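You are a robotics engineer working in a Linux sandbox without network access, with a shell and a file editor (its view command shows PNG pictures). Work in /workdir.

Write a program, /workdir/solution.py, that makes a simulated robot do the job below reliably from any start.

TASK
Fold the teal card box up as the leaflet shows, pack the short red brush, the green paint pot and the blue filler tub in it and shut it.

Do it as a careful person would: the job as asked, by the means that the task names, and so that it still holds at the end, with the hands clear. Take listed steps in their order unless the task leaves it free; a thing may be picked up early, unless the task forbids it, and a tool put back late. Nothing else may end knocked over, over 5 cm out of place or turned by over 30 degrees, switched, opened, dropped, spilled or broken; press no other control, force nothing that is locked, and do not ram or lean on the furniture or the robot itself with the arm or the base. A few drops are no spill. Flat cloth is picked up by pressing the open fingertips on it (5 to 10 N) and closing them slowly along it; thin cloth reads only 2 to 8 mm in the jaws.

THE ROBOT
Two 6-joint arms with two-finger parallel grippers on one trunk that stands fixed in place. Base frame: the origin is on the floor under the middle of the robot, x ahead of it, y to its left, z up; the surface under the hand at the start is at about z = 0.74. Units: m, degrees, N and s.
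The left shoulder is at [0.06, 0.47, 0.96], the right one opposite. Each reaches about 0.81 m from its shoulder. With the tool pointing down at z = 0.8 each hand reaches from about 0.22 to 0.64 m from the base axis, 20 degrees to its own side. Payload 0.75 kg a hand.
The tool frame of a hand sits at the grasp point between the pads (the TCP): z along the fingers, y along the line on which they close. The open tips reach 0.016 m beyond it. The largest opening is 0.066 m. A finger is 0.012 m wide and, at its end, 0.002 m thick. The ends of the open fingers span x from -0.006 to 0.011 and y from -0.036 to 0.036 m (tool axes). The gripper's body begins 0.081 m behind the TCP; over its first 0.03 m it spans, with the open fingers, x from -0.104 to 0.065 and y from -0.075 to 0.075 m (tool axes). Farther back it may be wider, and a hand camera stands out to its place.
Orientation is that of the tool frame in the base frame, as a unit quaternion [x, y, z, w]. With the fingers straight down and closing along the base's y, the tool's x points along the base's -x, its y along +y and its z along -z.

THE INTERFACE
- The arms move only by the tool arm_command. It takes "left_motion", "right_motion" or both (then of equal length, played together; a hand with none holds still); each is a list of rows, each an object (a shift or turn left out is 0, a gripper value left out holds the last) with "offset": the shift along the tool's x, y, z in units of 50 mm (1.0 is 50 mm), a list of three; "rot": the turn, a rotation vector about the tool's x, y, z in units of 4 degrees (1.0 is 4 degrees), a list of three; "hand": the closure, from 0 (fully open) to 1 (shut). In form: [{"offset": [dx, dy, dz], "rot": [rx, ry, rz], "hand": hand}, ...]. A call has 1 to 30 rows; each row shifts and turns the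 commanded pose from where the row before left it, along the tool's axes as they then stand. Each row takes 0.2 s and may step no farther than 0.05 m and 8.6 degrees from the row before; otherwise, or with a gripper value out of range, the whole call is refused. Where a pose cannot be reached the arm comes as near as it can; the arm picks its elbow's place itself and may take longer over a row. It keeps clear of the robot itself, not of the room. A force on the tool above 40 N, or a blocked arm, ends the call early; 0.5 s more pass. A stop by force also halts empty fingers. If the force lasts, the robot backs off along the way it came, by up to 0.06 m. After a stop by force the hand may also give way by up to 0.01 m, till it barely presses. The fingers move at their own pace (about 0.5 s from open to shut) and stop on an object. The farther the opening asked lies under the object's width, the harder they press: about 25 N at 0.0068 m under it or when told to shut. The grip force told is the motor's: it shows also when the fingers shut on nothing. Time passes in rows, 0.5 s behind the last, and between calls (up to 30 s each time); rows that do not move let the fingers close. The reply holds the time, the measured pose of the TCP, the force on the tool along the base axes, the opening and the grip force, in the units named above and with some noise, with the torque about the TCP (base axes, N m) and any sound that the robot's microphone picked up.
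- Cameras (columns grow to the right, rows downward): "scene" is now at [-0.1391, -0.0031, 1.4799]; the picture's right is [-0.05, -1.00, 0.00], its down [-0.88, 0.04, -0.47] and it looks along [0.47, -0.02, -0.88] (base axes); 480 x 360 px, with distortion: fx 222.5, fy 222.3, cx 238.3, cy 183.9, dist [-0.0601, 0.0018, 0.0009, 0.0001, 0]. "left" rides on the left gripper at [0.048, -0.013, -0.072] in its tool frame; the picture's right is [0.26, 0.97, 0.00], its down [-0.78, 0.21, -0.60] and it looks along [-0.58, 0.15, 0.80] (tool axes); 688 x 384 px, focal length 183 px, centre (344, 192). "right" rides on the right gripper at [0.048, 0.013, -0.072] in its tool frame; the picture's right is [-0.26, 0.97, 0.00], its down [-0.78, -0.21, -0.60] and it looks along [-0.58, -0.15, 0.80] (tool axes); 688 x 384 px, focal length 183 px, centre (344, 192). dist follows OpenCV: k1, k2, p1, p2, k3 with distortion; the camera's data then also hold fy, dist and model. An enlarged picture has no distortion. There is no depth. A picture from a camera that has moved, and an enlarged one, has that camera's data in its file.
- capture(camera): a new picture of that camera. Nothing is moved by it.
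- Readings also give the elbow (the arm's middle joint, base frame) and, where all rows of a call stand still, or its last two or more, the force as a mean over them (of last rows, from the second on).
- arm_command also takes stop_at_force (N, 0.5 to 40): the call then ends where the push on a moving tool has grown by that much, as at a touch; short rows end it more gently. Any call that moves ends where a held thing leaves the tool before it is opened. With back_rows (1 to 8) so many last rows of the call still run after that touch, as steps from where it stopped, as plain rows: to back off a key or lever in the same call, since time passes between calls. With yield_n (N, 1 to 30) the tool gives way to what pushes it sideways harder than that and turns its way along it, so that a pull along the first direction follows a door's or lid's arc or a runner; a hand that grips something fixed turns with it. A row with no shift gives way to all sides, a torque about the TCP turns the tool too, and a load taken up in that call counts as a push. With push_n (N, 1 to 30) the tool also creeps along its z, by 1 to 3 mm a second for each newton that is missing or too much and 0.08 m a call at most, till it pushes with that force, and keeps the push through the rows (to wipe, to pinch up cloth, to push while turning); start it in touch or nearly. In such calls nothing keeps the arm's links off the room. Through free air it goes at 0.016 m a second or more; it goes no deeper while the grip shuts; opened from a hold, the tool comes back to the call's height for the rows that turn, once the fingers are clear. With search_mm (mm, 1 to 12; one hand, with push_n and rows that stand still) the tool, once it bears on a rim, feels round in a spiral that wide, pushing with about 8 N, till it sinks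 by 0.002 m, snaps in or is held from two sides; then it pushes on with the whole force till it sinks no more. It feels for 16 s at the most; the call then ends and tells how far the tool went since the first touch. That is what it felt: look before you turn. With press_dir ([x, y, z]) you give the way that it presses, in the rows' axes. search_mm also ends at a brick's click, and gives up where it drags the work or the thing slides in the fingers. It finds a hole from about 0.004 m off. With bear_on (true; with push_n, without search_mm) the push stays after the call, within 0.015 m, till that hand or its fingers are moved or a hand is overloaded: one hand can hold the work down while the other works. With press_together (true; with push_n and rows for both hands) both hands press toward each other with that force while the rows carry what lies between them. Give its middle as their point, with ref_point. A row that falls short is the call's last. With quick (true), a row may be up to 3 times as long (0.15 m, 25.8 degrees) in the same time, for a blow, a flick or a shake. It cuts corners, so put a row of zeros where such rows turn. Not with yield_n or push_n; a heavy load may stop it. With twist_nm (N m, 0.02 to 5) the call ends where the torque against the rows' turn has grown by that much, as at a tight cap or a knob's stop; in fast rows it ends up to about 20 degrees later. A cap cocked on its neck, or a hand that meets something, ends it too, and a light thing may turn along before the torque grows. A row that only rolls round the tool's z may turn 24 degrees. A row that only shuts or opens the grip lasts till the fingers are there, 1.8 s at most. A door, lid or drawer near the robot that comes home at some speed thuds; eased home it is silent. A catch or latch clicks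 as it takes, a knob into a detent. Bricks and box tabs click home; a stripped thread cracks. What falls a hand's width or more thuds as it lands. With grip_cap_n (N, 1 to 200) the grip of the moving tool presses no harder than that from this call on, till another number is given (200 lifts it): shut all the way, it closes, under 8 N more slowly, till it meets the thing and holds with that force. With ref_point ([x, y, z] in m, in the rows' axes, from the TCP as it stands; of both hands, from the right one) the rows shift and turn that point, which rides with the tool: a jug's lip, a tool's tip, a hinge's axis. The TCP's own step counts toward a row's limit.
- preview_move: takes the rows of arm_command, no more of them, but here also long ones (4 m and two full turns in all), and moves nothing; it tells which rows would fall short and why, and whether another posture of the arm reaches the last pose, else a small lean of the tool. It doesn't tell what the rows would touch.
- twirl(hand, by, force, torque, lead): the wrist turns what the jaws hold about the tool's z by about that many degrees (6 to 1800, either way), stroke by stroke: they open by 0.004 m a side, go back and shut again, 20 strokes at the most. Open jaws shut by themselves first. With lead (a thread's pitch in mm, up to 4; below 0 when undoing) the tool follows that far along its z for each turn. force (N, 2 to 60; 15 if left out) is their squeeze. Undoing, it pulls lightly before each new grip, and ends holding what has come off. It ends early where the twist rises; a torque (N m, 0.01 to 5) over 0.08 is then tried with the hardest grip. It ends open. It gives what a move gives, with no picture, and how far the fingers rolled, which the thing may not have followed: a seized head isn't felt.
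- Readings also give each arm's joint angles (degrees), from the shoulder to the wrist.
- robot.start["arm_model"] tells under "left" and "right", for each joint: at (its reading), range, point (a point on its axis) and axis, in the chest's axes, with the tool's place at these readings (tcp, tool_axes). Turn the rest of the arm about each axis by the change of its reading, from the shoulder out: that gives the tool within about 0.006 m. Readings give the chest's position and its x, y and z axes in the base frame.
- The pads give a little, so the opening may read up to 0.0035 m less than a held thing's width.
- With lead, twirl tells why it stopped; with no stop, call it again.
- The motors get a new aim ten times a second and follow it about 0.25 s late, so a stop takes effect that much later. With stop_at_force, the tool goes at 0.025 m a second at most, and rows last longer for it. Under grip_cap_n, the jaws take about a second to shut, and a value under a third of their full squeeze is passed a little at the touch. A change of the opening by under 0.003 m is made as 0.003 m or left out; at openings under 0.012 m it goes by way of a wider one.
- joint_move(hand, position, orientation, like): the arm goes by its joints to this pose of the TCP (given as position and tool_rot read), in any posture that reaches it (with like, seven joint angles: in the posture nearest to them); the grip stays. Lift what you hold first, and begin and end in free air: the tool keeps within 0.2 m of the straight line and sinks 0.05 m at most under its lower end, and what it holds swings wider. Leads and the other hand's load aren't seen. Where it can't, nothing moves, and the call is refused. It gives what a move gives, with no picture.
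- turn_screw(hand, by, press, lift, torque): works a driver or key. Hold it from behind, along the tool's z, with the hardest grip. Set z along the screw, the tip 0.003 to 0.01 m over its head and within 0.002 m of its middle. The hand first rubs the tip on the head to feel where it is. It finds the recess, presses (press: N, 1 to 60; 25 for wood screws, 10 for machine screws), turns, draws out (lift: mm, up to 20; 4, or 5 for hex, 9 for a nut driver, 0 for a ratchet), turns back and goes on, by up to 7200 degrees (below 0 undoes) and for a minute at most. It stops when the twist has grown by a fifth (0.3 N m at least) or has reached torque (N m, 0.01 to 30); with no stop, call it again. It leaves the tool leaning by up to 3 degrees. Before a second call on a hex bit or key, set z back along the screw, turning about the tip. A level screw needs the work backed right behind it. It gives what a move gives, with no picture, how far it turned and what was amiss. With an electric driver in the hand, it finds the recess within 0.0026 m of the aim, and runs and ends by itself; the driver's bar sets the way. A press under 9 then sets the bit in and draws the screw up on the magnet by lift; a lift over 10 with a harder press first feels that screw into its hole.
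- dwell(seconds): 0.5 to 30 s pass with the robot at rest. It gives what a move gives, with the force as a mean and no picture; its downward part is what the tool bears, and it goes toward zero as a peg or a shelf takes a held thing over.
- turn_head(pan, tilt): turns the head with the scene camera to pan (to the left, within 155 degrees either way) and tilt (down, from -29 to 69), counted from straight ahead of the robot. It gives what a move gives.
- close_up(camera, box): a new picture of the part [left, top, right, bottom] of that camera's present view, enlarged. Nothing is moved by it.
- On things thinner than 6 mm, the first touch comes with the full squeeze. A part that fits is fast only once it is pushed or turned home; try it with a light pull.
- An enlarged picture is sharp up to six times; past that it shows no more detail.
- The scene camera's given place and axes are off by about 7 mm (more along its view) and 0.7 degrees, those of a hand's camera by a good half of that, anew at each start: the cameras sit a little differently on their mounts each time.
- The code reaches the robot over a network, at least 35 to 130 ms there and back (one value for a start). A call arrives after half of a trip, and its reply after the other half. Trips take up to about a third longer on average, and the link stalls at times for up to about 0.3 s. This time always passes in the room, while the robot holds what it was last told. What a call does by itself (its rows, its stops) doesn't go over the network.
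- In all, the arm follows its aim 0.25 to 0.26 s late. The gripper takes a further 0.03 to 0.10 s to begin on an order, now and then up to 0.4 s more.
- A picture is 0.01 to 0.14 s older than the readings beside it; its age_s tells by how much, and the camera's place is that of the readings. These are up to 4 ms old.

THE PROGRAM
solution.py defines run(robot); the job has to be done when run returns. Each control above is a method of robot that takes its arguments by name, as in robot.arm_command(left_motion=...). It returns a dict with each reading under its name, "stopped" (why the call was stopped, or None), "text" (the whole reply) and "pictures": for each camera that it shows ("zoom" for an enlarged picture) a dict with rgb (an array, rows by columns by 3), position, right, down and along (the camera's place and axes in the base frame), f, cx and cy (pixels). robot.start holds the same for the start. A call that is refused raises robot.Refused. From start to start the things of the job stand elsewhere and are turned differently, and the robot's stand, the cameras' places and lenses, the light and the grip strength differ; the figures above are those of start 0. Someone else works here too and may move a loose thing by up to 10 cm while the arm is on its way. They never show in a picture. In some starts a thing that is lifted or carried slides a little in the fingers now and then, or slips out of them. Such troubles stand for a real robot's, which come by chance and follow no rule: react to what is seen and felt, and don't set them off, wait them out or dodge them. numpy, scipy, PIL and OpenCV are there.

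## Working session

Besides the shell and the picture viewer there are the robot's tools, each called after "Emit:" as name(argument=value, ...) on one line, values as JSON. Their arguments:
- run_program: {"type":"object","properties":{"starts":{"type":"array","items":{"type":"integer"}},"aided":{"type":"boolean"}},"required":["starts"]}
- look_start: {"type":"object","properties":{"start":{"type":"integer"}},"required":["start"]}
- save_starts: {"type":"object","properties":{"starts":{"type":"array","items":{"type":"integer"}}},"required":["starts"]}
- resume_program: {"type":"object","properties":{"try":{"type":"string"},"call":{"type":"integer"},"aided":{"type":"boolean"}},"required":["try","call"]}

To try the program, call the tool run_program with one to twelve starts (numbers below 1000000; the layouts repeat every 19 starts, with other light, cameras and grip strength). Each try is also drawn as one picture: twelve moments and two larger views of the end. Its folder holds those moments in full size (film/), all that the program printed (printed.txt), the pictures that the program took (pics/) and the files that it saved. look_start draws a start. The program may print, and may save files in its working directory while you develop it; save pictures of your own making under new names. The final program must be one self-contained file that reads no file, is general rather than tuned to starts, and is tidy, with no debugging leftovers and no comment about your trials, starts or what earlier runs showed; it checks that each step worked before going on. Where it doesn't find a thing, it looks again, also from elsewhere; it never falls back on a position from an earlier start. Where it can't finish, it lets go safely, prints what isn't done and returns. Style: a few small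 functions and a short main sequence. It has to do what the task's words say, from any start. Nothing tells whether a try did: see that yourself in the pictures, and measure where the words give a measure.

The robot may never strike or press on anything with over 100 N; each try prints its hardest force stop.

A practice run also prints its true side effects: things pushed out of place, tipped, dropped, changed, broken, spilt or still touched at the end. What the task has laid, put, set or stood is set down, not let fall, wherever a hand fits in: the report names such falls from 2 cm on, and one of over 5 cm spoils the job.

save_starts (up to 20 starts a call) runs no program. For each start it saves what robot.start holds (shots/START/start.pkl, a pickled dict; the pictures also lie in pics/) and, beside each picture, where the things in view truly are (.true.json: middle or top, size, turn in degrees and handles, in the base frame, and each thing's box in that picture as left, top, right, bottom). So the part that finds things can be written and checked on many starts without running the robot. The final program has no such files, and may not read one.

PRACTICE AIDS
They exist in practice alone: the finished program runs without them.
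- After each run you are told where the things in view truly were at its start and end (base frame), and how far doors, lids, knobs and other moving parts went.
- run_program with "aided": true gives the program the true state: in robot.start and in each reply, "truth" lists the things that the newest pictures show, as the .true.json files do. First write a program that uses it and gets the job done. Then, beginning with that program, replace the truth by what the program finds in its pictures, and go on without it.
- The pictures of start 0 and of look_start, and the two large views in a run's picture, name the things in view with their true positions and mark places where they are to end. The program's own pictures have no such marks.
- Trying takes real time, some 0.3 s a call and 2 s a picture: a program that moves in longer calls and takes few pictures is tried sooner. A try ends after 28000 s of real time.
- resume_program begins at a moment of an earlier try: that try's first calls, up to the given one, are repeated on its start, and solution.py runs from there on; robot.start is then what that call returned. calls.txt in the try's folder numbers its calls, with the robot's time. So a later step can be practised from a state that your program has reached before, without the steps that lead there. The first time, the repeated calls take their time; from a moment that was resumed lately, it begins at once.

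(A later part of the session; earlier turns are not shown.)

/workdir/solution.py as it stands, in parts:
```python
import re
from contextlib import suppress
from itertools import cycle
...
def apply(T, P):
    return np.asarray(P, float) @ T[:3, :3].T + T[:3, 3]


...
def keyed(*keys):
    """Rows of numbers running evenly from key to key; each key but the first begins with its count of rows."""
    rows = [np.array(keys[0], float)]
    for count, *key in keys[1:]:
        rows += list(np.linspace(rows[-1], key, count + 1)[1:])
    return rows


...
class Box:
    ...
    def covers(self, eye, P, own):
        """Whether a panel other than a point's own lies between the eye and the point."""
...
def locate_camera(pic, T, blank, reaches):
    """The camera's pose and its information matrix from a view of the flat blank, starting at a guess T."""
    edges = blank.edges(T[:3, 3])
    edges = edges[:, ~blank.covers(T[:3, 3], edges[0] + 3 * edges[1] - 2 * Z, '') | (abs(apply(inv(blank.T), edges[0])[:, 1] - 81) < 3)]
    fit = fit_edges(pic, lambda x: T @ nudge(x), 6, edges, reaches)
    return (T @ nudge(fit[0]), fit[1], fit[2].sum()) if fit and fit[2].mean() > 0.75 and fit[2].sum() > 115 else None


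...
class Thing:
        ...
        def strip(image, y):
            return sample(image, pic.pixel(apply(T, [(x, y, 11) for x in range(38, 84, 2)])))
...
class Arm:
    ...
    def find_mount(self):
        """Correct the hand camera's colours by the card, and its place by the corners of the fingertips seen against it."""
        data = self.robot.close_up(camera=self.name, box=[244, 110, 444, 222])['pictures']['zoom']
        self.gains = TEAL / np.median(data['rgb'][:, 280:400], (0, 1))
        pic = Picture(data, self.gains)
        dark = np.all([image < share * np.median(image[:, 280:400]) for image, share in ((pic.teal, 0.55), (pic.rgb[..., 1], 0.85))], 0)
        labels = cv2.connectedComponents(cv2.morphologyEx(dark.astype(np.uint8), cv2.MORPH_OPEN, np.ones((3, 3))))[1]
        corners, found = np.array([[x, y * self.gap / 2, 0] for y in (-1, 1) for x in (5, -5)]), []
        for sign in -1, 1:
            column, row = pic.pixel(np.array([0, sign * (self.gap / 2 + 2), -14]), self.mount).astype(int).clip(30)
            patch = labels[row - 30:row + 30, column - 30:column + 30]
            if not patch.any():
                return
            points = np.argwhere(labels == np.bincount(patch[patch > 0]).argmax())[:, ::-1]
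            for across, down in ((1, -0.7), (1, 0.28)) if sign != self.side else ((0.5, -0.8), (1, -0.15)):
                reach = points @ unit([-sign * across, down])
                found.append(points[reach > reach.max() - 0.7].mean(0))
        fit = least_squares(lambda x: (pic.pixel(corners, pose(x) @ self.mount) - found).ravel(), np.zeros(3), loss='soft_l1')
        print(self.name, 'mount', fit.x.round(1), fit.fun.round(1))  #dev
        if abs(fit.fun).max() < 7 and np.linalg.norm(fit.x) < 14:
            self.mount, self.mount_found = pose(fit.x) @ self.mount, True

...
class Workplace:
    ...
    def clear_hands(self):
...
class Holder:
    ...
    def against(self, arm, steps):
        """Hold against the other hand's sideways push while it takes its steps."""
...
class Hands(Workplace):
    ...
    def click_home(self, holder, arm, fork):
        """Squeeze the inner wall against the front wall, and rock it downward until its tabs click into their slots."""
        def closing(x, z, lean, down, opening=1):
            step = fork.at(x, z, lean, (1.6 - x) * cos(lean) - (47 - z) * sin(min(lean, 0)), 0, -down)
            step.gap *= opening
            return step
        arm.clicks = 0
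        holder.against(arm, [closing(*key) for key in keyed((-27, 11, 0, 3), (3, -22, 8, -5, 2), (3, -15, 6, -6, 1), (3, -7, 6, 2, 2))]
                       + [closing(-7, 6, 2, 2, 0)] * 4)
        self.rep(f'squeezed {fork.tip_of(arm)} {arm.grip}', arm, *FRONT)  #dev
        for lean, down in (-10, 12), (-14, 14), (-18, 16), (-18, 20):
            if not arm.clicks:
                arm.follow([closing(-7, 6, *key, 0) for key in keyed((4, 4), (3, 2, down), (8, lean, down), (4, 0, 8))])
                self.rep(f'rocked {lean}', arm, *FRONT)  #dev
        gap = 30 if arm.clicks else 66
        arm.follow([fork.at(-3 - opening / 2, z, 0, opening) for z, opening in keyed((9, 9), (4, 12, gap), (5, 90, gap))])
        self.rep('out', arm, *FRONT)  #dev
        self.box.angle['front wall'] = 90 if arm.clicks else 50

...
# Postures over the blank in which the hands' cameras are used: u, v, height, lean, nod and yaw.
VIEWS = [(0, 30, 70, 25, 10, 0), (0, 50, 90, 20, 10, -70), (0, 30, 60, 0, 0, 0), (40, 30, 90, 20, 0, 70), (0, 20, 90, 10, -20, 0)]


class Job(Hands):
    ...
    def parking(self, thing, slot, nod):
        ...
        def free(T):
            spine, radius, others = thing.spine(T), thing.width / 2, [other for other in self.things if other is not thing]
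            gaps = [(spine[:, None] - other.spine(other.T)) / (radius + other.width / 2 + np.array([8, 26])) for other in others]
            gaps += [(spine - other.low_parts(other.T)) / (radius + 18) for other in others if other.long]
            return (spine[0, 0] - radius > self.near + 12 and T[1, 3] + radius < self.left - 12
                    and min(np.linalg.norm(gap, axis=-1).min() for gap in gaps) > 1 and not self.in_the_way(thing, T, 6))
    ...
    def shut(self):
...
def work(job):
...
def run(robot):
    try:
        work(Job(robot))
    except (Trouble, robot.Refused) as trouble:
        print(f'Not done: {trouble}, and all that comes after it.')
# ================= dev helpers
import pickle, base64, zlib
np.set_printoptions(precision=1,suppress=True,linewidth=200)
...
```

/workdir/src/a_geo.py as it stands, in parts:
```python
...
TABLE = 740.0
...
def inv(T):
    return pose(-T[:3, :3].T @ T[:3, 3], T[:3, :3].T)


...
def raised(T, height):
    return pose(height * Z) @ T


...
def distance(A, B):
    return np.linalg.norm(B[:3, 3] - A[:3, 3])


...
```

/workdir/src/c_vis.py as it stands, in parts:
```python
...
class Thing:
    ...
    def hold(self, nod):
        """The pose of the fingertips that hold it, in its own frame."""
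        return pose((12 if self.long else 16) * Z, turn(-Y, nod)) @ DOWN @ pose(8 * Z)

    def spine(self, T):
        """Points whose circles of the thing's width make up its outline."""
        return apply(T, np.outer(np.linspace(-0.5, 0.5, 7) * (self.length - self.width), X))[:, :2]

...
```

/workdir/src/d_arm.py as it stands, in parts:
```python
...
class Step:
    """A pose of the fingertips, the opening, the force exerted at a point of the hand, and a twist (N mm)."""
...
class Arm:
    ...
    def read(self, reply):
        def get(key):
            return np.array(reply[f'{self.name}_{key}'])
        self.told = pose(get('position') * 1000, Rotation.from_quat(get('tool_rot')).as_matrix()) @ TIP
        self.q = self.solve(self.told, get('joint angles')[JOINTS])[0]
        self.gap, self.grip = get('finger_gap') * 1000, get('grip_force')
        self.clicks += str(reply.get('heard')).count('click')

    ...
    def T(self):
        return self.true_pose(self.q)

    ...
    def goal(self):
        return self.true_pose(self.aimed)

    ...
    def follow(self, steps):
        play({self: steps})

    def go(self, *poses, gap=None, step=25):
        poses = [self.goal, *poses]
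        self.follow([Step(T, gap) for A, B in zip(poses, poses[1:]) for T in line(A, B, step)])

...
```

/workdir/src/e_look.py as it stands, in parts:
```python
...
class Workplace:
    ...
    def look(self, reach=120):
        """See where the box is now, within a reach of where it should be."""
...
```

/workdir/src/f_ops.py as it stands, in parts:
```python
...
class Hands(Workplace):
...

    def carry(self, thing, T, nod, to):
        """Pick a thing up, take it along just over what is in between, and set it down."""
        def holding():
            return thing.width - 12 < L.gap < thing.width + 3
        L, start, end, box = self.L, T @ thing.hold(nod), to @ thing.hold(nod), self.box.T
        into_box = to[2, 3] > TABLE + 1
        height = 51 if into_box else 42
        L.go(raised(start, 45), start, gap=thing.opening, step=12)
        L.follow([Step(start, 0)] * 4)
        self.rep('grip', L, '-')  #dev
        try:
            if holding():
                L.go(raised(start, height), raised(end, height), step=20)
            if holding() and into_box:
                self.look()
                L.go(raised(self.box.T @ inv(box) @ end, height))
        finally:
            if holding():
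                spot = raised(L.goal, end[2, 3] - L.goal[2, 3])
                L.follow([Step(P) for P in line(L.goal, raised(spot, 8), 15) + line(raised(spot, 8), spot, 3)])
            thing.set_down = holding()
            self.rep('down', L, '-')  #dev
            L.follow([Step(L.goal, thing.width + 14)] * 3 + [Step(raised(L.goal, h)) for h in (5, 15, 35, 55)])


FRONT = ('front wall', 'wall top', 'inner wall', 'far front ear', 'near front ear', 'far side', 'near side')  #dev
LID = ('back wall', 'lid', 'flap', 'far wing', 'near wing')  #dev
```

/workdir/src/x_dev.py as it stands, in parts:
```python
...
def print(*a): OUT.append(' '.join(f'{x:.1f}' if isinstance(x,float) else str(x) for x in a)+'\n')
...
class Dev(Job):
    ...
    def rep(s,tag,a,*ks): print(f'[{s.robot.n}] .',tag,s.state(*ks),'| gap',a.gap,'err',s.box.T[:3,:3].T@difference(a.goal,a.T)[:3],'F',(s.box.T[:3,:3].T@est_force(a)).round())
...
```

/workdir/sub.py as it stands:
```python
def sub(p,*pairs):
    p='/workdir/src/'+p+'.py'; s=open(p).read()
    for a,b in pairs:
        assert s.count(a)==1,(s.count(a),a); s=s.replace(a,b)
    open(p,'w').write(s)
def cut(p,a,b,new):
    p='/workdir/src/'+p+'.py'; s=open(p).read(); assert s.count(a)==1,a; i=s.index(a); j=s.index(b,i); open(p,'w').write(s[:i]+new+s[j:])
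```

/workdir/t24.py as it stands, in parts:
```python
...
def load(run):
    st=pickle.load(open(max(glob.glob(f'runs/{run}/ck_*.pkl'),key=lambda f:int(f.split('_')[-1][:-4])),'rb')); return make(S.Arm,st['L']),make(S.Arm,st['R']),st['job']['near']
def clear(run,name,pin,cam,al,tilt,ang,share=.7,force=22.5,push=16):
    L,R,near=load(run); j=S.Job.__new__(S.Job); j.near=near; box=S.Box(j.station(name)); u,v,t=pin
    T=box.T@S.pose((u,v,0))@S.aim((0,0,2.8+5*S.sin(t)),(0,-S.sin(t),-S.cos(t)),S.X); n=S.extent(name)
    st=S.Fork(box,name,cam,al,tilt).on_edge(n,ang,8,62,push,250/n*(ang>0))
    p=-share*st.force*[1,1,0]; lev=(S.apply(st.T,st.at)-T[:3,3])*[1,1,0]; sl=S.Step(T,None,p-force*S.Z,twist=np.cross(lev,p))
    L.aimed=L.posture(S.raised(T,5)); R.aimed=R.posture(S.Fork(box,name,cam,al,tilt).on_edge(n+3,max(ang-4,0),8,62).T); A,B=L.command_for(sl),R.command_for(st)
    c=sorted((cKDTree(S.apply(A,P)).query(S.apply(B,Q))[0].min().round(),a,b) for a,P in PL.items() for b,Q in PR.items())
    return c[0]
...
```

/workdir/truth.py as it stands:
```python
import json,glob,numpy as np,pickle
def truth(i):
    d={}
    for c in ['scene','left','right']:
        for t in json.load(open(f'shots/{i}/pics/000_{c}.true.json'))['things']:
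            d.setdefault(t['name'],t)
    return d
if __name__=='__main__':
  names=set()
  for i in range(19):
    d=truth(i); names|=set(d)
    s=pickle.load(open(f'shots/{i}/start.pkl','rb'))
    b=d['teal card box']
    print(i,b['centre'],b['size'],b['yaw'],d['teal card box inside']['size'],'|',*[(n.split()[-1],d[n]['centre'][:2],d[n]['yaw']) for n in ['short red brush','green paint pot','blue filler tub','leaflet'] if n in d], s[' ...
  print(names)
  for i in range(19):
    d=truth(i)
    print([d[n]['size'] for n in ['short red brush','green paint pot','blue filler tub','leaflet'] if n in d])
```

```bash
cd /workdir && cat > t31.py <<'E'
import pickle,numpy as np,glob,re
from scipy.spatial.transform import Rotation as R
np.set_printoptions(precision=1,suppress=True,linewidth=200)
N=0
for f in sorted(glob.glob('runs/0[56]*/log.pkl')):
    try: st,log=pickle.load(open(f,'rb'))
    except Exception as e: continue
    held=None
    for n,fn,k,d in log:
        if fn!='arm_command' or 'left_position' not in d: continue
        gap=d['left_finger_gap']*1000; p=np.array(d['left_position'])*1000; Rm=R.from_quat(d['left_tool_rot']).as_matrix()
        tr={t['name']:t for t in d.get('truth',[]) if any(w in t['name'] for w in('pot','tub','brush'))}
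        rows=k.get('left_motion',[])
        if held is None and rows and all(r.get('hand')==1 for r in rows) and len(rows)==4 and gap>15 and tr:
            nm=min(tr,key=lambda a:np.linalg.norm(np.array(tr[a]['centre'])*1000-p)); rel=Rm.T@(np.array(tr[nm]['centre'])*1000-p)
            if np.linalg.norm(rel)<30: held=(nm,rel,gap,[]); N+=1
        elif held:
            if rows and any('hand' in r for r in rows):
                big=max([np.linalg.norm(x[1]) for x in held[3]],default=0)
                if big>5.5: print(f.split('/')[1],held[0],'gap',round(held[2],1),[(a,b.round().tolist(),round(c,1)) for a,b,c in held[3]])
                held=None
            elif held[0] in tr: held[3].append((n,Rm.T@(np.array(tr[held[0]]['centre'])*1000-p)-held[1],gap))
print(N,'carries')
E
python3 t31.py
```

```text
058_start1 green paint pot gap 40.3 [(31, [-5.0, -2.0, -3.0], 40.3), (32, [-5.0, -2.0, -3.0], 40.3)]
060_start75 short red brush gap 21.8 [(371, [-2.0, 4.0, 4.0], 21.8), (373, [-3.0, 4.0, 3.0], 21.8), (374, [-2.0, 5.0, 4.0], 21.8)]
060_start77 green paint pot gap 40.3 [(30, [-6.0, -3.0, -3.0], 40.3), (31, [-6.0, -4.0, -2.0], 40.3)]
060_start78 green paint pot gap 40.6 [(32, [-10.0, 2.0, 0.0], 40.6), (33, [-13.0, -0.0, 1.0], 40.5)]
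061_start67 short red brush gap 22.4 [(34, [-4.0, 6.0, 1.0], 22.4), (35, [-4.0, 6.0, 1.0], 22.4)]
061_start67 short red brush gap 17.0 [(389, [-3.0, 2.0, -3.0], 17.0), (391, [-4.0, 3.0, -3.0], 17.0), (392, [-4.0, 2.0, -4.0], 17.0)]
061_start67 blue filler tub gap 49.0 [(404, [-5.0, 3.0, -3.0], 49.0), (406, [-4.0, 3.0, -3.0], 49.0), (407, [-5.0, 2.0, -3.0], 49.0)]
062_start82 blue filler tub gap 48.5 [(425, [-7.0, 31.0, 57.0], 0.0), (426, [-48.0, 104.0, 65.0], 0.0)]
062_start92 short red brush gap 17.0 [(49, [6.0, 3.0, -1.0], 17.0), (50, [7.0, 2.0, -0.0], 17.0)]
062_start94 short red brush gap 22.8 [(377, [-3.0, 5.0, 4.0], 22.8), (379, [-2.0, 4.0, 4.0], 22.8), (380, [-3.0, 5.0, 4.0], 22.8)]
062_start94 blue filler tub gap 48.3 [(394, [1.0, -2.0, 5.0], 48.3), (396, [1.0, -1.0, 5.0], 48.3), (397, [1.0, -0.0, 5.0], 48.3)]
065_start143 short red brush gap 22.7 [(34, [-4.0, 6.0, 0.0], 22.7), (35, [-3.0, 5.0, 1.0], 22.7)]
065_start143 blue filler tub gap 48.7 [(449, [-4.0, 3.0, -3.0], 48.7), (451, [-5.0, 3.0, -2.0], 48.7), (452, [-4.0, 2.0, -3.0], 48.7)]
066_start151 short red brush gap 22.8 [(384, [-1.0, 5.0, 3.0], 22.8), (386, [-2.0, 4.0, 3.0], 22.8), (387, [-3.0, 5.0, 3.0], 22.8)]
066_start151 blue filler tub gap 48.2 [(401, [1.0, -1.0, 5.0], 48.2), (403, [1.0, -1.0, 5.0], 48.2), (404, [0.0, 0.0, 5.0], 48.2)]
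066_start153 green paint pot gap 40.1 [(35, [-5.0, -1.0, -3.0], 40.1), (36, [-6.0, -2.0, -3.0], 40.1)]
066_start154 green paint pot gap 40.6 [(36, [-6.0, 2.0, 1.0], 40.6), (37, [-10.0, 3.0, 0.0], 40.6)]
068_start153 green paint pot gap 40.1 [(34, [-5.0, -2.0, -3.0], 40.1), (35, [-5.0, -2.0, -3.0], 40.1)]
068_start157 green paint pot gap 40.2 [(33, [-2.0, 2.0, 25.0], 40.2), (34, [-0.0, 1.0, 20.0], 40.2)]
307 carries
```

```bash
cd /workdir && for d in runs/068*; do echo $d $(grep -c '' $d/out.txt); grep -v -E '^\[[0-9]+\] (\.|measured)|^ *==|^(left|right) (view [0-9]|mount|error)|^pin height|^hand sees|^span|^correction|^recentred|^ALL DONE|^end t' $d/out.txt | cut -c1-170 | grep -v 'heard: click' | head -12; done
```

```text
runs/068_start127 189
[60] look err [-0.1  0.   0. ] moved [19.4 -7.3 -2.3]
[139] look err [ 0.1  0.3 -0. ] moved [-14.  -11.5  -2.3]
STOPPED 239 stopped in row 2 (left hand): the held thing left the tool; the commanded pose is now the measured one
TEXT 239 stopped in row 2 (left hand): the held thing left the tool; the commanded pose is now the measured one
STOPPED 240 stopped in row 21 (left hand): the held thing left the tool; the commanded pose is now the measured one
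TEXT 240 stopped in row 21 (left hand): the held thing left the tool; the commanded pose is now the measured one
runs/068_start141 183
[57] look err [ 0.3  0.  -0. ] moved [19.8  0.3 -6.2]
STOPPED 232 stopped in row 22 (left hand): the held thing left the tool; the commanded pose is now the measured one
TEXT 232 stopped in row 22 (left hand): the held thing left the tool; the commanded pose is now the measured one
runs/068_start144 180
STOPPED 220 stopped in row 22 (left hand): the held thing left the tool; the commanded pose is now the measured one
TEXT 220 stopped in row 22 (left hand): the held thing left the tool; the commanded pose is now the measured one
[440] look err [-6.  -3.7  0.1] moved [-6.   0.4 -0.6]
[452] look err [-0.6  0.8  0.5] moved [ 0.5 15.7  0.3]
runs/068_start145 188
[69] look err [ 0.3  0.3 -0. ] moved [22.3 -1.6 -6.3]
runs/068_start146 185
DROPPED view [np.float64(7.761798809998795), np.float64(3.251688295344641)]
[55] look err [-0.4  0.2  0.1] moved [15.5 -4.2 -3.5]
STOPPED 220 stopped in row 22 (left hand): the held thing left the tool; the commanded pose is now the measured one
TEXT 220 stopped in row 22 (left hand): the held thing left the tool; the commanded pose is now the measured one
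[450] look err [-7.6 -4.8  0.3] moved [-7.6  5.2 -0.6]
runs/068_start147 187
[60] look err [-0.5  0.3  0. ] moved [32.8 -1.4 -7.8]
left view FAILED
STOPPED 236 stopped in row 2 (left hand): the held thing left the tool; the commanded pose is now the measured one
TEXT 236 stopped in row 2 (left hand): the held thing left the tool; the commanded pose is now the measured one
[457] look err [-3.2 -5.7  0.1] moved [-4.4 -1.6  0.1]
runs/068_start148 182
STOPPED 228 stopped in row 22 (left hand): the held thing left the tool; the commanded pose is now the measured one
TEXT 228 stopped in row 22 (left hand): the held thing left the tool; the commanded pose is now the measured one
[341] look err [0.1 5.5 0.6] moved [-2.   0.1  0.8]
runs/068_start150 179
STOPPED 216 stopped in row 22 (left hand): the held thing left the tool; the commanded pose is now the measured one
TEXT 216 stopped in row 22 (left hand): the held thing left the tool; the commanded pose is now the measured one
runs/068_start153 191
right view FAILED
[47] find err red brush [14.8  7.7]
[58] find err red brush [14.9  7.7]
[108] find err red brush [14.3  7.8]
[135] find err red brush [14.4  7.8]
[172] find err red brush [14.4  7.7]
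[203] find err red brush [14.5  7.7]
STOPPED 235 stopped in row 22 (left hand): the held thing left the tool; the commanded pose is now the measured one
TEXT 235 stopped in row 22 (left hand): the held thing left the tool; the commanded pose is now the measured one
[455] look err [-7.6 -3.6  0.2] moved [-5.4  2.9  0.3]
runs/068_start155 178
right view FAILED
[61] look err [-0.4 -0.3  0. ] moved [17.5 -1.7 -6.3]
STOPPED 222 stopped in row 6 (left hand): the held thing left the tool; the commanded pose is now the measured one
TEXT 222 stopped in row 6 (left hand): the held thing left the tool; the commanded pose is now the measured one
STOPPED 223 stopped in row 17 (left hand): the held thing left the tool; the commanded pose is now the measured one
TEXT 223 stopped in row 17 (left hand): the held thing left the tool; the commanded pose is now the measured one
runs/068_start156 178
[48] look err [ 0.1 -0.6 -0.2] moved [15.2 -1.6 -4.3]
STOPPED 214 stopped in row 22 (left hand): the held thing left the tool; the commanded pose is now the measured one
TEXT 214 stopped in row 22 (left hand): the held thing left the tool; the commanded pose is now the measured one
[434] look err [-1.9 -5.8 -0.3] moved [-1.   0.6  0.3]
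runs/068_start157 46
right view FAILED
STOPPED 34 stopped in row 5 (left hand): the force on the tool passed its limit at 40 N (the readings are from after the stop); the commanded pose is now the measured one
TEXT 34 stopped in row 5 (left hand): the force on the tool passed its limit at 40 N (the readings are from after the stop); the commanded pose is now the measured one
putting the green pot aside: a move fell short: stopped in row 5 (left hand): the force on the tool passed its limit at 40 N (the readings are from after the stop); the c
TEXT 40 heard: thud, thud
putting the green pot aside: finding the green pot
putting the green pot aside: finding the green pot
laying the blank ready: putting the green pot aside
laying the blank ready: finding the green pot
laying the blank ready: finding the green pot
Traceback (most recent call last):
  File "solution.py", line 1604, in run
```

```bash
cd /workdir && ls runs/062_start82 | head -30; cat runs/062_start82/printed.txt | head; grep -n -A14 'packing the blue' runs/062_start82/out.txt | cut -c1-200 | head -40; sed -n 420,432p runs/062_start82/calls.txt | cut -c1-200
```

```text
calls.txt
ck_1.pkl
ck_10.pkl
ck_11.pkl
ck_12.pkl
ck_13.pkl
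ck_14.pkl
ck_15.pkl
ck_16.pkl
ck_2.pkl
ck_3.pkl
ck_4.pkl
ck_5.pkl
ck_6.pkl
ck_7.pkl
ck_8.pkl
ck_9.pkl
film
film.png
log.pkl
out.txt
pics
printed.txt
solution.py
160:== 14 packing the blue tub t 873.3
161-hand sees blue tub [ 0.9 -3.   0. ] yaw 0.0 nod 20.0
162-[424] . grip box [351.3  12.7  -0.5] [ 0.2 -0.3  0.8]  | gap 48.5 err [-0.6 -1.5  0.7] F [0. 1. 3.]
163-STOPPED 425 stopped in row 13 (left hand): the held thing left the tool; the commanded pose is now the measured one
164-TEXT 425 stopped in row 13 (left hand): the held thing left the tool; the commanded pose is now the measured one
165-[426] . down box [351.3  12.5  -0. ] [ 0. -0.  1.]  | gap 0.0 err [-3.1 -0.1 -0.9] F [-1.  2.  2.]
166-hand sees blue tub [-0.7  1.1  0. ] yaw 40.0 nod 12.3
167-[438] . grip box [351.3  12.5  -0. ] [ 0. -0.  1.]  | gap 49.0 err [-1.   0.4  0.6] F [-4.  3.  5.]
168-[442] . down box [350.7   8.8  -0.1] [-0.  -0.   0.5]  | gap 49.0 err [-0.6  1.2  0.7] F [-1.  1.  3.]
169-== 15 packing the green pot t 913.7
170-hand sees green pot [ 1.  -3.1  0. ] yaw 0.0 nod 0.0
171-[453] . grip box [350.8   9.   -0.2] [0.1 0.  0.6]  | gap 40.6 err [-1.6 -0.4  2.1] F [ 1. -0. -4.]
172-[457] . down box [350.8   8.7  -0.1] [-0.  -0.   0.6]  | gap 40.6 err [-0.  -1.6  2.9] F [ 1. -2. -3.]
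173-== 16 shutting the lid t 934.2
174-[465] . gripped box [348.8   8.3   0.3] [-0.2 -0.   0.5] fS=89 | gap 2.2 err [-4.2 -1.  -2.2] F [ 0.  1. -0.]
420 873.7 s close_up
421 876.4 s arm_command
422 876.5 s capture
423 878.2 s arm_command
424 879.8 s arm_command
425 883.5 s arm_command
426 885.1 s arm_command
427 887.5 s arm_command
428 891.0 s arm_command
429 891.8 s joint_move
430 892.6 s joint_move
431 892.8 s close_up
432 893.1 s close_up
```

```bash
cd /workdir && python3 - <<'E'
import glob,re,numpy as np
np.set_printoptions(precision=1,suppress=True,linewidth=200)
for tag in 'grip','down':
    v=[]
    for f in glob.glob('runs/06[568]*/out.txt'):
        for l in open(f):
            m=re.search(r'\] \. '+tag+r' box.*err \[([^\]]*)\]',l)
            if m: v.append([float(x) for x in m.group(1).split()])
    v=np.array(v); print(tag,len(v),np.percentile(v[:,2],[0,5,25,50,75,95,100]))
E
```

```text
grip 163 [-3.9 -1.9 -0.9 -0.2  0.3  1.3  2.6]
down 162 [-2.3 -1.5 -0.5  0.   0.9  1.8  8.3]
```

```bash
cd /workdir && cat sub.py && cat > e.py <<'E'
from sub import *
cut('f_ops','    def carry(self','FRONT = (','''    def put_down(self, thing, level):
        """Lower the left hand until what it holds is borne, which is early if that has slid in the fingers, and let go."""
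        L, spot = self.L, raised(self.L.goal, level - self.L.goal[2, 3])
        with suppress(Trouble):
            for height, step in (22, 15), (14, 8), (7, 7), (0, 3):
                if thing.fills(L.gap) and L.T[2, 3] < L.goal[2, 3] + 4.5:
                    L.go(raised(spot, height), step=step)
        thing.set_down = thing.fills(L.gap)
        self.rep('down', L, '-')  #dev
        L.follow([Step(L.goal, thing.width + 14)] * 3 + [Step(raised(L.goal, h)) for h in (5, 15, 35, 55)])

    def carry(self, thing, T, nod, to):
        """Pick a thing up, take it along just over what is in between, and set it down; back where it was if the box
        that it is to go into has moved away."""
        L, start, end, box = self.L, T @ thing.hold(nod), to @ thing.hold(nod), self.box.T
        into_box = to[2, 3] > TABLE + 1
        height = 51 if into_box else 42
        L.go(raised(start, 45), start, gap=thing.opening, step=12)
        try:
            L.follow([Step(start, 0)] * 4)
            self.rep('grip', L, '-')  #dev
            if thing.fills(L.gap):
                L.go(raised(start, height), raised(end, height), step=20)
            if thing.fills(L.gap) and into_box:
                self.look()
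                end = start if distance(box, self.box.T) > 15 else self.box.T @ inv(box) @ end
                L.go(raised(end, height), step=20)
        finally:
            self.put_down(thing, end[2, 3])


''')
sub('c_vis','''    def spine(self, T):''','''    def fills(self, gap):
        return self.width - 12 < gap < self.width + 3

    def spine(self, T):''') if False else None
s=open('src/c_vis.py').read()
s=s.replace('''    def spine(self, T):''','''    def fills(self, gap):
        """Whether shut fingers that are so far apart hold it."""
        return self.width - 12 < gap < self.width + 3

    def spine(self, T):''')
open('src/c_vis.py','w').write(s)
E
python3 e.py && tail -45 src/f_ops.py
```

```text
def sub(p,*pairs):
    p='/workdir/src/'+p+'.py'; s=open(p).read()
    for a,b in pairs:
        assert s.count(a)==1,(s.count(a),a); s=s.replace(a,b)
    open(p,'w').write(s)
def cut(p,a,b,new):
    p='/workdir/src/'+p+'.py'; s=open(p).read(); assert s.count(a)==1,a; i=s.index(a); j=s.index(b,i); open(p,'w').write(s[:i]+new+s[j:])
            if seen is not None:
                swung, thing.T = (heading(seen[:3, 0]) - heading(T[:3, 0]) + 90) % 180 - 90, seen
                if distance(T, seen) < 15 and abs(swung * thing.long) < 15:
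                    return pose(seen[:3, 3], turn(Z, swung * thing.long) @ T[:3, :3]), nod
            elif confirmed:
                return T, nod
            else:
                self.clear_hands()
                self.find(thing)
                confirmed = distance(T, thing.T) < 8
        raise Trouble(f'the {thing.name} does not stay put')

    def put_down(self, thing, level):
        """Lower the left hand until what it holds is borne, which is early if that has slid in the fingers, and let go."""
        L, spot = self.L, raised(self.L.goal, level - self.L.goal[2, 3])
        with suppress(Trouble):
            for height, step in (22, 15), (14, 8), (7, 7), (0, 3):
                if thing.fills(L.gap) and L.T[2, 3] < L.goal[2, 3] + 4.5:
                    L.go(raised(spot, height), step=step)
        thing.set_down = thing.fills(L.gap)
        self.rep('down', L, '-')  #dev
        L.follow([Step(L.goal, thing.width + 14)] * 3 + [Step(raised(L.goal, h)) for h in (5, 15, 35, 55)])

    def carry(self, thing, T, nod, to):
        """Pick a thing up, take it along just over what is in between, and set it down; back where it was if the box
        that it is to go into has moved away."""
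        L, start, end, box = self.L, T @ thing.hold(nod), to @ thing.hold(nod), self.box.T
        into_box = to[2, 3] > TABLE + 1
        height = 51 if into_box else 42
        L.go(raised(start, 45), start, gap=thing.opening, step=12)
        try:
            L.follow([Step(start, 0)] * 4)
            self.rep('grip', L, '-')  #dev
            if thing.fills(L.gap):
                L.go(raised(start, height), raised(end, height), step=20)
            if thing.fills(L.gap) and into_box:
                self.look()
                end = start if distance(box, self.box.T) > 15 else self.box.T @ inv(box) @ end
                L.go(raised(end, height), step=20)
        finally:
            self.put_down(thing, end[2, 3])


FRONT = ('front wall', 'wall top', 'inner wall', 'far front ear', 'near front ear', 'far side', 'near side')  #dev
LID = ('back wall', 'lid', 'flap', 'far wing', 'near wing')  #dev
```

```bash
cd /workdir && cat > e.py <<'E'
from sub import *
sub('f_ops',("if thing.fills(L.gap) and L.T[2, 3] < L.goal[2, 3] + 4.5:","if L.gap > 3 and L.T[2, 3] < L.goal[2, 3] + 4.5:"))
E
python3 e.py; for s in 144 146 153; do echo "--- $s"; sed -n '/== 16/,$p' runs/068_start$s/out.txt | cut -c1-210; done
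```

```text
--- 144
== 16 shutting the lid t 854.5
[438] . gripped box [350.2  13.5  -0.2] [ 0.   0.  -0.4] fS=89 | gap 1.9 err [-4.4  1.9 -3.2] F [-0.  1.  0.]
[440] look err [-6.  -3.7  0.1] moved [-6.   0.4 -0.6]
[443] . swung box [339.2 -36.5  -0.3] [ -0.   -0.1 -14.5] B=91 L=32 FL=85 fW=60 nW=61? | gap 65.8 err [-0.3  2.4  1.2] F [-1. -2.  1.]
[449] . lid (1, 38, 18, 1, 11) box [348.  -24.1  -0.1] [  0.    0.  -16.1] B=90 L=33 FL=85 fW=116 nW=116 | gap 66.0 err [-3.   1.1 -0.3] F [-11.  -2.   2.]
span 150.0
[450] . lid (4, 64, 36, 2, 0) box [341.8 -22.1  -0. ] [  0.1   0.  -14. ] B=90 L=62 FL=85 fW=87 nW=87 | gap 65.5 err [ 0.1 -1.7 -2. ] F [-0.  1. -0.]
[452] look err [-0.6  0.8  0.5] moved [ 0.5 15.7  0.3]
[455] . lid (3, 73, 36, 3) box [342.8  -8.2  -0.3] [ -0.   -0.2 -11.4] B=91 L=70 FL=85 fW=87 nW=86? | gap 65.5 err [ 1.6 -0.5 -1.1] F [-0.  1. -3.]
[457] . prongs box [342.8  -8.2  -0.3] [ -0.   -0.3 -11.3] B=90 L=70 FL=94 fW=87 nW=86? | gap 49.9 err [-0.   2.2 -2.2] F [-2. -0.  2.]
[459] . lid (4, 80, 36, 4) box [346.9   7.8  -0.6] [ 0.1 -0.5 -9.9] B=91? L=77 FL=133 fW=87 nW=87 | gap 65.8 err [ 4.4 -0.9  2. ] F [-2. -1. -3.]
[461] . lid (4, 90, 36, 4) box [346.3   7.6  -0.3] [ -0.1  -0.1 -10. ] B=91 L=90 FL=91 fW=87 nW=87? | gap 65.8 err [ 2.8 -1.4 -0.3] F [-2. -3. -1.]
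[463] . lid (4, 82, 42, 0) box [346.4   7.8  -0.3] [-0.1 -0.1 -9.9] B=90 L=90 FL=90 fW=88 nW=87? | gap 65.5 err [ 1.1  0.1 -0. ] F [-1. -2.  2.]
[471] measured L=90(90) B=94(90) at [342.    7.9] -9.8
ALL DONE box [346.2   7.9  -0.4] [ -0.    0.3 -10. ] F=89 T=83 I=96 B=90 L=90? FL=90 fS=89? fF=90 fB=90 fW=88? nS=89 nF=90 nB=90 nW=87?
end t 952.7 calls 472
--- 146
== 16 shutting the lid t 873.2
[448] . gripped box [342.    9.4  -0.2] [-0.   0.  -1.5] fS=89 | gap 2.0 err [-5.6 -1.7 -2. ] F [ 4. -3. -4.]
[450] look err [-7.6 -4.8  0.3] moved [-7.6  5.2 -0.6]
[453] . swung box [332.5 -36.1  -0.3] [ -0.1  -0.2 -15.8] B=91 L=32 FL=82 fW=60 nW=63? | gap 66.0 err [-0.6  2.   1.2] F [ 0.  1. -2.]
[459] . lid (1, 38, 18, 1, 11) box [340.  -26.5  -0.1] [  0.1   0.  -16.7] B=90 L=35 FL=82 fW=116 nW=115 | gap 66.0 err [-2.7  0.9  1.2] F [-12.  -2.  -0.]
span 150.1
[460] . lid (4, 64, 36, 2, 0) box [339.9 -25.8  -0.1] [  0.1   0.  -14.7] B=90 L=62 FL=82 fW=87 nW=87 | gap 66.0 err [ 0.6 -2.2 -2.8] F [ 1.  4. -3.]
[465] . lid (3, 73, 36, 3) box [347.3 -15.9  -0.3] [ -0.1  -0.1 -12.1] B=91 L=72 FL=82 fW=87 nW=87? | gap 66.0 err [-0.2 -1.4 -2.2] F [-1. -2.  0.]
[467] . prongs box [347.3 -15.9  -0.2] [ -0.1  -0.1 -12.1] B=91 L=72 FL=107 fW=87 nW=87? | gap 49.6 err [-1.2 -0.2  0.1] F [-1.  0.  2.]
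[469] . lid (4, 80, 36, 4) box [347.9 -15.2  -0.3] [ -0.   -0.1 -11.7] B=91 L=80 FL=122 fW=87 nW=87? | gap 66.0 err [ 0.7 -3.9 -1.5] F [ 1.  4. -5.]
[471] . lid (4, 90, 36, 4) box [348.2 -14.   -0.2] [ -0.1  -0.1 -11.6] B=91 L=91 FL=90 fW=88 nW=87? | gap 66.0 err [ 0.7 -3.4 -1.3] F [ 2.  4. -7.]
[473] . lid (4, 82, 42, 0) box [348.5 -13.2  -0.3] [ -0.1  -0.2 -11.5] B=90 L=92 FL=89 fW=88 nW=87? | gap 66.0 err [-0.3  0.3 -1.4] F [ 0. -0.  2.]
[481] measured L=91(92) B=94(90) at [351.8  -9.1] -10.7
ALL DONE box [348.3 -13.1  -0.3] [ -0.    0.1 -11.5] F=89 T=84 I=95 B=90 L=92 FL=89 fS=89? fF=90 fB=90 fW=88? nS=89? nF=90 nB=90 nW=87?
end t 971.2 calls 482
--- 153
== 16 shutting the lid t 912.8
[453] . gripped box [343.   12.2   0.1] [ 0.  0. -0.] fS=90 | gap 1.9 err [-3.  -0.7 -1.8] F [-2.  4.  4.]
[455] look err [-7.6 -3.6  0.2] moved [-5.4  2.9  0.3]
[458] . swung box [334.1 -34.3  -0.2] [ -0.1  -0.2 -13.9] B=91 L=33 FL=86 fW=59 nW=62? | gap 66.0 err [-1.1  1.9 -0. ] F [-1. -2.  1.]
[464] . lid (1, 38, 18, 1, 11) box [341.  -27.1  -0.1] [ -0.   -0.1 -14.6] B=90 L=36 FL=86 fW=115 nW=115 | gap 66.0 err [-2.2  0.1  0.7] F [-12.  -2.   2.]
span 150.6
[465] . lid (4, 64, 36, 2, 0) box [337.2 -24.8   0. ] [  0.1  -0.  -12.4] B=91? L=64 FL=86 fW=88 nW=87 | gap 66.0 err [ 0.9 -2.3 -3.5] F [-0.  1. -0.]
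[470] . lid (3, 73, 36, 3) box [339.  -16.2  -0.3] [ -0.1  -0.2 -10.6] B=91 L=71 FL=86 fW=88 nW=87? | gap 66.0 err [ 1.3 -2.5 -1.1] F [-2. -2. -1.]
[472] . prongs box [339.  -16.   -0.3] [ -0.1  -0.2 -10.5] B=91 L=72 FL=107 fW=88 nW=87? | gap 49.8 err [ 0.5 -0.4  0.7] F [-2.  1.  3.]
[474] . lid (4, 80, 36, 4) box [339.2 -14.9  -0.1] [  0.   -0.1 -10.1] B=91 L=80 FL=126 fW=88 nW=87? | gap 66.0 err [ 2.  -4.7 -1.3] F [ 1.  6. -7.]
[476] . lid (4, 90, 36, 4) box [339.2 -14.3  -0.2] [ -0.1  -0.2 -10. ] B=91 L=91 FL=90 fW=88 nW=87? | gap 66.0 err [ 2.  -3.9 -1.2] F [-2. -3. -0.]
[478] . lid (4, 82, 42, 0) box [339.4 -13.9  -0.3] [ -0.1  -0.2 -10. ] B=90 L=92 FL=89 fW=88 nW=87? | gap 66.0 err [ 0.2 -1.3 -0.3] F [ 1.  2. -1.]
[486] measured L=87(92) B=98(90) at [343.4 -14.7] -10.3
ALL DONE box [338.9 -13.7  -0.4] [-0.   0.7 -9.8] F=89 T=82 I=96 B=90 L=92 FL=89 fS=90? fF=90 fB=90 fW=88? nS=89? nF=90 nB=90 nW=87?
end t 1013.5 calls 487
```

```bash
cd /workdir && ./mk final && wc -l solution.py && (python3 -m pyflakes solution.py 2>&1 | head); python3 - <<'E'
import ast,re,collections
src=open('/workdir/solution.py').read(); t=ast.parse(src)
words=collections.Counter(re.findall(r'[A-Za-z_]\w*',src))
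for n in ast.walk(t):
    if isinstance(n,(ast.FunctionDef,ast.ClassDef)) and words[n.name]<2: print('unused def',n.name)
    if isinstance(n,ast.FunctionDef):
        st={x.id for x in ast.walk(n) if isinstance(x,ast.Name) and isinstance(x.ctx,ast.Store)}|{a.arg for a in n.args.args}
        ld={x.id for x in ast.walk(n) if isinstance(x,ast.Name) and isinstance(x.ctx,ast.Load)}
        u=st-ld-{'_','self'}
        if u: print('unused in',n.name,u)
        if n.end_lineno-n.lineno>24: print('long',n.name,n.end_lineno-n.lineno)
    if isinstance(n,ast.Attribute) and isinstance(n.ctx,ast.Store) and words[n.attr]<2: print('attr',n.attr)
print([w for w in words if w.isupper() and words[w]<2])
L=src.split('\n'); print(collections.Counter(min(len(l)//10*10,150) for l in L if len(l)>=120))
for i,l in enumerate(L):
    if len(l)>128: print(i+1,len(l),l.strip()[:80])
E
grep -n 'print\|#' solution.py | cut -c1-170
```

```text
1470 solution.py
python3.13: No module named pyflakes
long play 30
unused def run
['INTER_LINEAR', 'TM_CCORR', 'MORPH_BLACKHAT', 'CC_STAT_AREA', 'N']
Counter({120: 32, 130: 4})
317 136 edges = edges[:, ~blank.covers(T[:3, 3], edges[0] + 3 * edges[1] - 2 * Z, '') | 
653 136 dark = np.all([image < share * np.median(image[:, 280:400]) for image, share in 
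1123 135 holder.against(arm, [closing(*key) for key in keyed((-27, 11, 0, 3), (3, -22, 8,
1272 130 VIEWS = [(0, 30, 70, 25, 10, 0), (0, 50, 90, 20, 10, -70), (0, 30, 60, 0, 0, 0),
1308 129 gaps = [(spine[:, None] - other.spine(other.T)) / (radius + other.width / 2 + np
17:# ---------------------------------------------------------------- geometry (mm, degrees)
115:# ---------------------------------------------------------------- the box
234:# ---------------------------------------------------------------- pictures
414:# ---------------------------------------------------------------- the things to pack
484:# ---------------------------------------------------------------- arms
727:# ---------------------------------------------------------------- the workplace
755:                print(f'{what}: {trouble}')
868:# ---------------------------------------------------------------- hand movements
1256:# ---------------------------------------------------------------- the job
1258:# Where the box stands for a step: the least x, the least distance from the table's near edge, y and yaw.
1263:# How a panel is folded up from the table: the left hand's pin, the side of the right hand's camera, that hand's place
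1264:# along the crease, its tilts for prying and for folding, the sweep, the angle to rest at, and the least that will do.
1271:# Postures over the blank in which the hands' cameras are used: u, v, height, lean, nod and yaw.
1470:        print(f'Not done: {trouble}, and all that comes after it.')
```

```bash
cd /workdir && cat > e.py <<'E'
from sub import *
sub('a_geo',("import re\n",'''"""Fold a flat card box up, pack three things in it and shut it.

The head's camera follows the box with a model of its panels, and the hands' cameras tell how far the arms' readings are
off. Card springs back, so each crease is bent past its mark and held there. Each step is checked with the hands clear.
"""
import re
'''))
sub('c_vis',("""    edges = edges[:, ~blank.covers(T[:3, 3], edges[0] + 3 * edges[1] - 2 * Z, '') | (abs(apply(inv(blank.T), edges[0])[:, 1] - 81) < 3)]
""","""    on_slots = abs(apply(inv(blank.T), edges[0])[:, 1] - 81) < 3
    edges = edges[:, on_slots | ~blank.covers(T[:3, 3], edges[0] + 3 * edges[1] - 2 * Z, '')]
"""))
sub('d_arm',("""        dark = np.all([image < share * np.median(image[:, 280:400]) for image, share in ((pic.teal, 0.55), (pic.rgb[..., 1], 0.85))], 0)
""","""        teal, green = pic.teal, pic.rgb[..., 1]
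        dark = (teal < 0.55 * np.median(teal[:, 280:400])) & (green < 0.85 * np.median(green[:, 280:400]))
"""))
sub('f_ops',("""        holder.against(arm, [closing(*key) for key in keyed((-27, 11, 0, 3), (3, -22, 8, -5, 2), (3, -15, 6, -6, 1), (3, -7, 6, 2, 2))]
                       + [closing(-7, 6, 2, 2, 0)] * 4)
""","""        keys = keyed((-27, 11, 0, 3), (3, -22, 8, -5, 2), (3, -15, 6, -6, 1), (3, -7, 6, 2, 2))
        holder.against(arm, [closing(*key) for key in keys] + [closing(-7, 6, 2, 2, 0)] * 4)
"""))
sub('g_job',("""VIEWS = [(0, 30, 70, 25, 10, 0), (0, 50, 90, 20, 10, -70), (0, 30, 60, 0, 0, 0), (40, 30, 90, 20, 0, 70), (0, 20, 90, 10, -20, 0)]
""","""VIEWS = [(0, 30, 70, 25, 10, 0), (0, 50, 90, 20, 10, -70), (0, 30, 60, 0, 0, 0), (40, 30, 90, 20, 0, 70),
         (0, 20, 90, 10, -20, 0)]
"""),
("""            gaps = [(spine[:, None] - other.spine(other.T)) / (radius + other.width / 2 + np.array([8, 26])) for other in others]
""","""            gaps = [(spine[:, None] - other.spine(other.T)) / (np.array([8, 26]) + radius + other.width / 2)
                    for other in others]
"""),
("""    try:
        work(Job(robot))
    except (Trouble, robot.Refused) as trouble:
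        print(f'Not done: {trouble}, and all that comes after it.')
""","""    job = Job(robot)
    try:
        work(job)
    except (Trouble, robot.Refused) as trouble:
        with suppress(Trouble, robot.Refused):
            job.clear_hands()
        print(f'Not done: {trouble}, and all that comes after it.')
    else:
        print('The box is folded, packed and shut.')
"""))
E
python3 e.py && ./mk 99 && ./dry.py 5 | head -20; ./mk final && cp solution.py old/final_069.py && cp -r src old/src_069
```

```text
##### 5
pin height 2.0
pin height 3.0
pin height -1.0
  !! left pry:1032/break_in:1043 platform=14 q [ 45.  54.  69.  39.  42. -76.]
  !! left pry:1032/break_in:1043 platform=15 J5=8 q [ 54.  62.  52.  29.  42. -54.]
  !! left break_in:1045 J5=12 q [ 54.  62.  52.  29.  42. -54.]
  !! left break_in:1050 J5=13 q [ 54.  62.  52.  29.  42. -54.]
 time 1003
```

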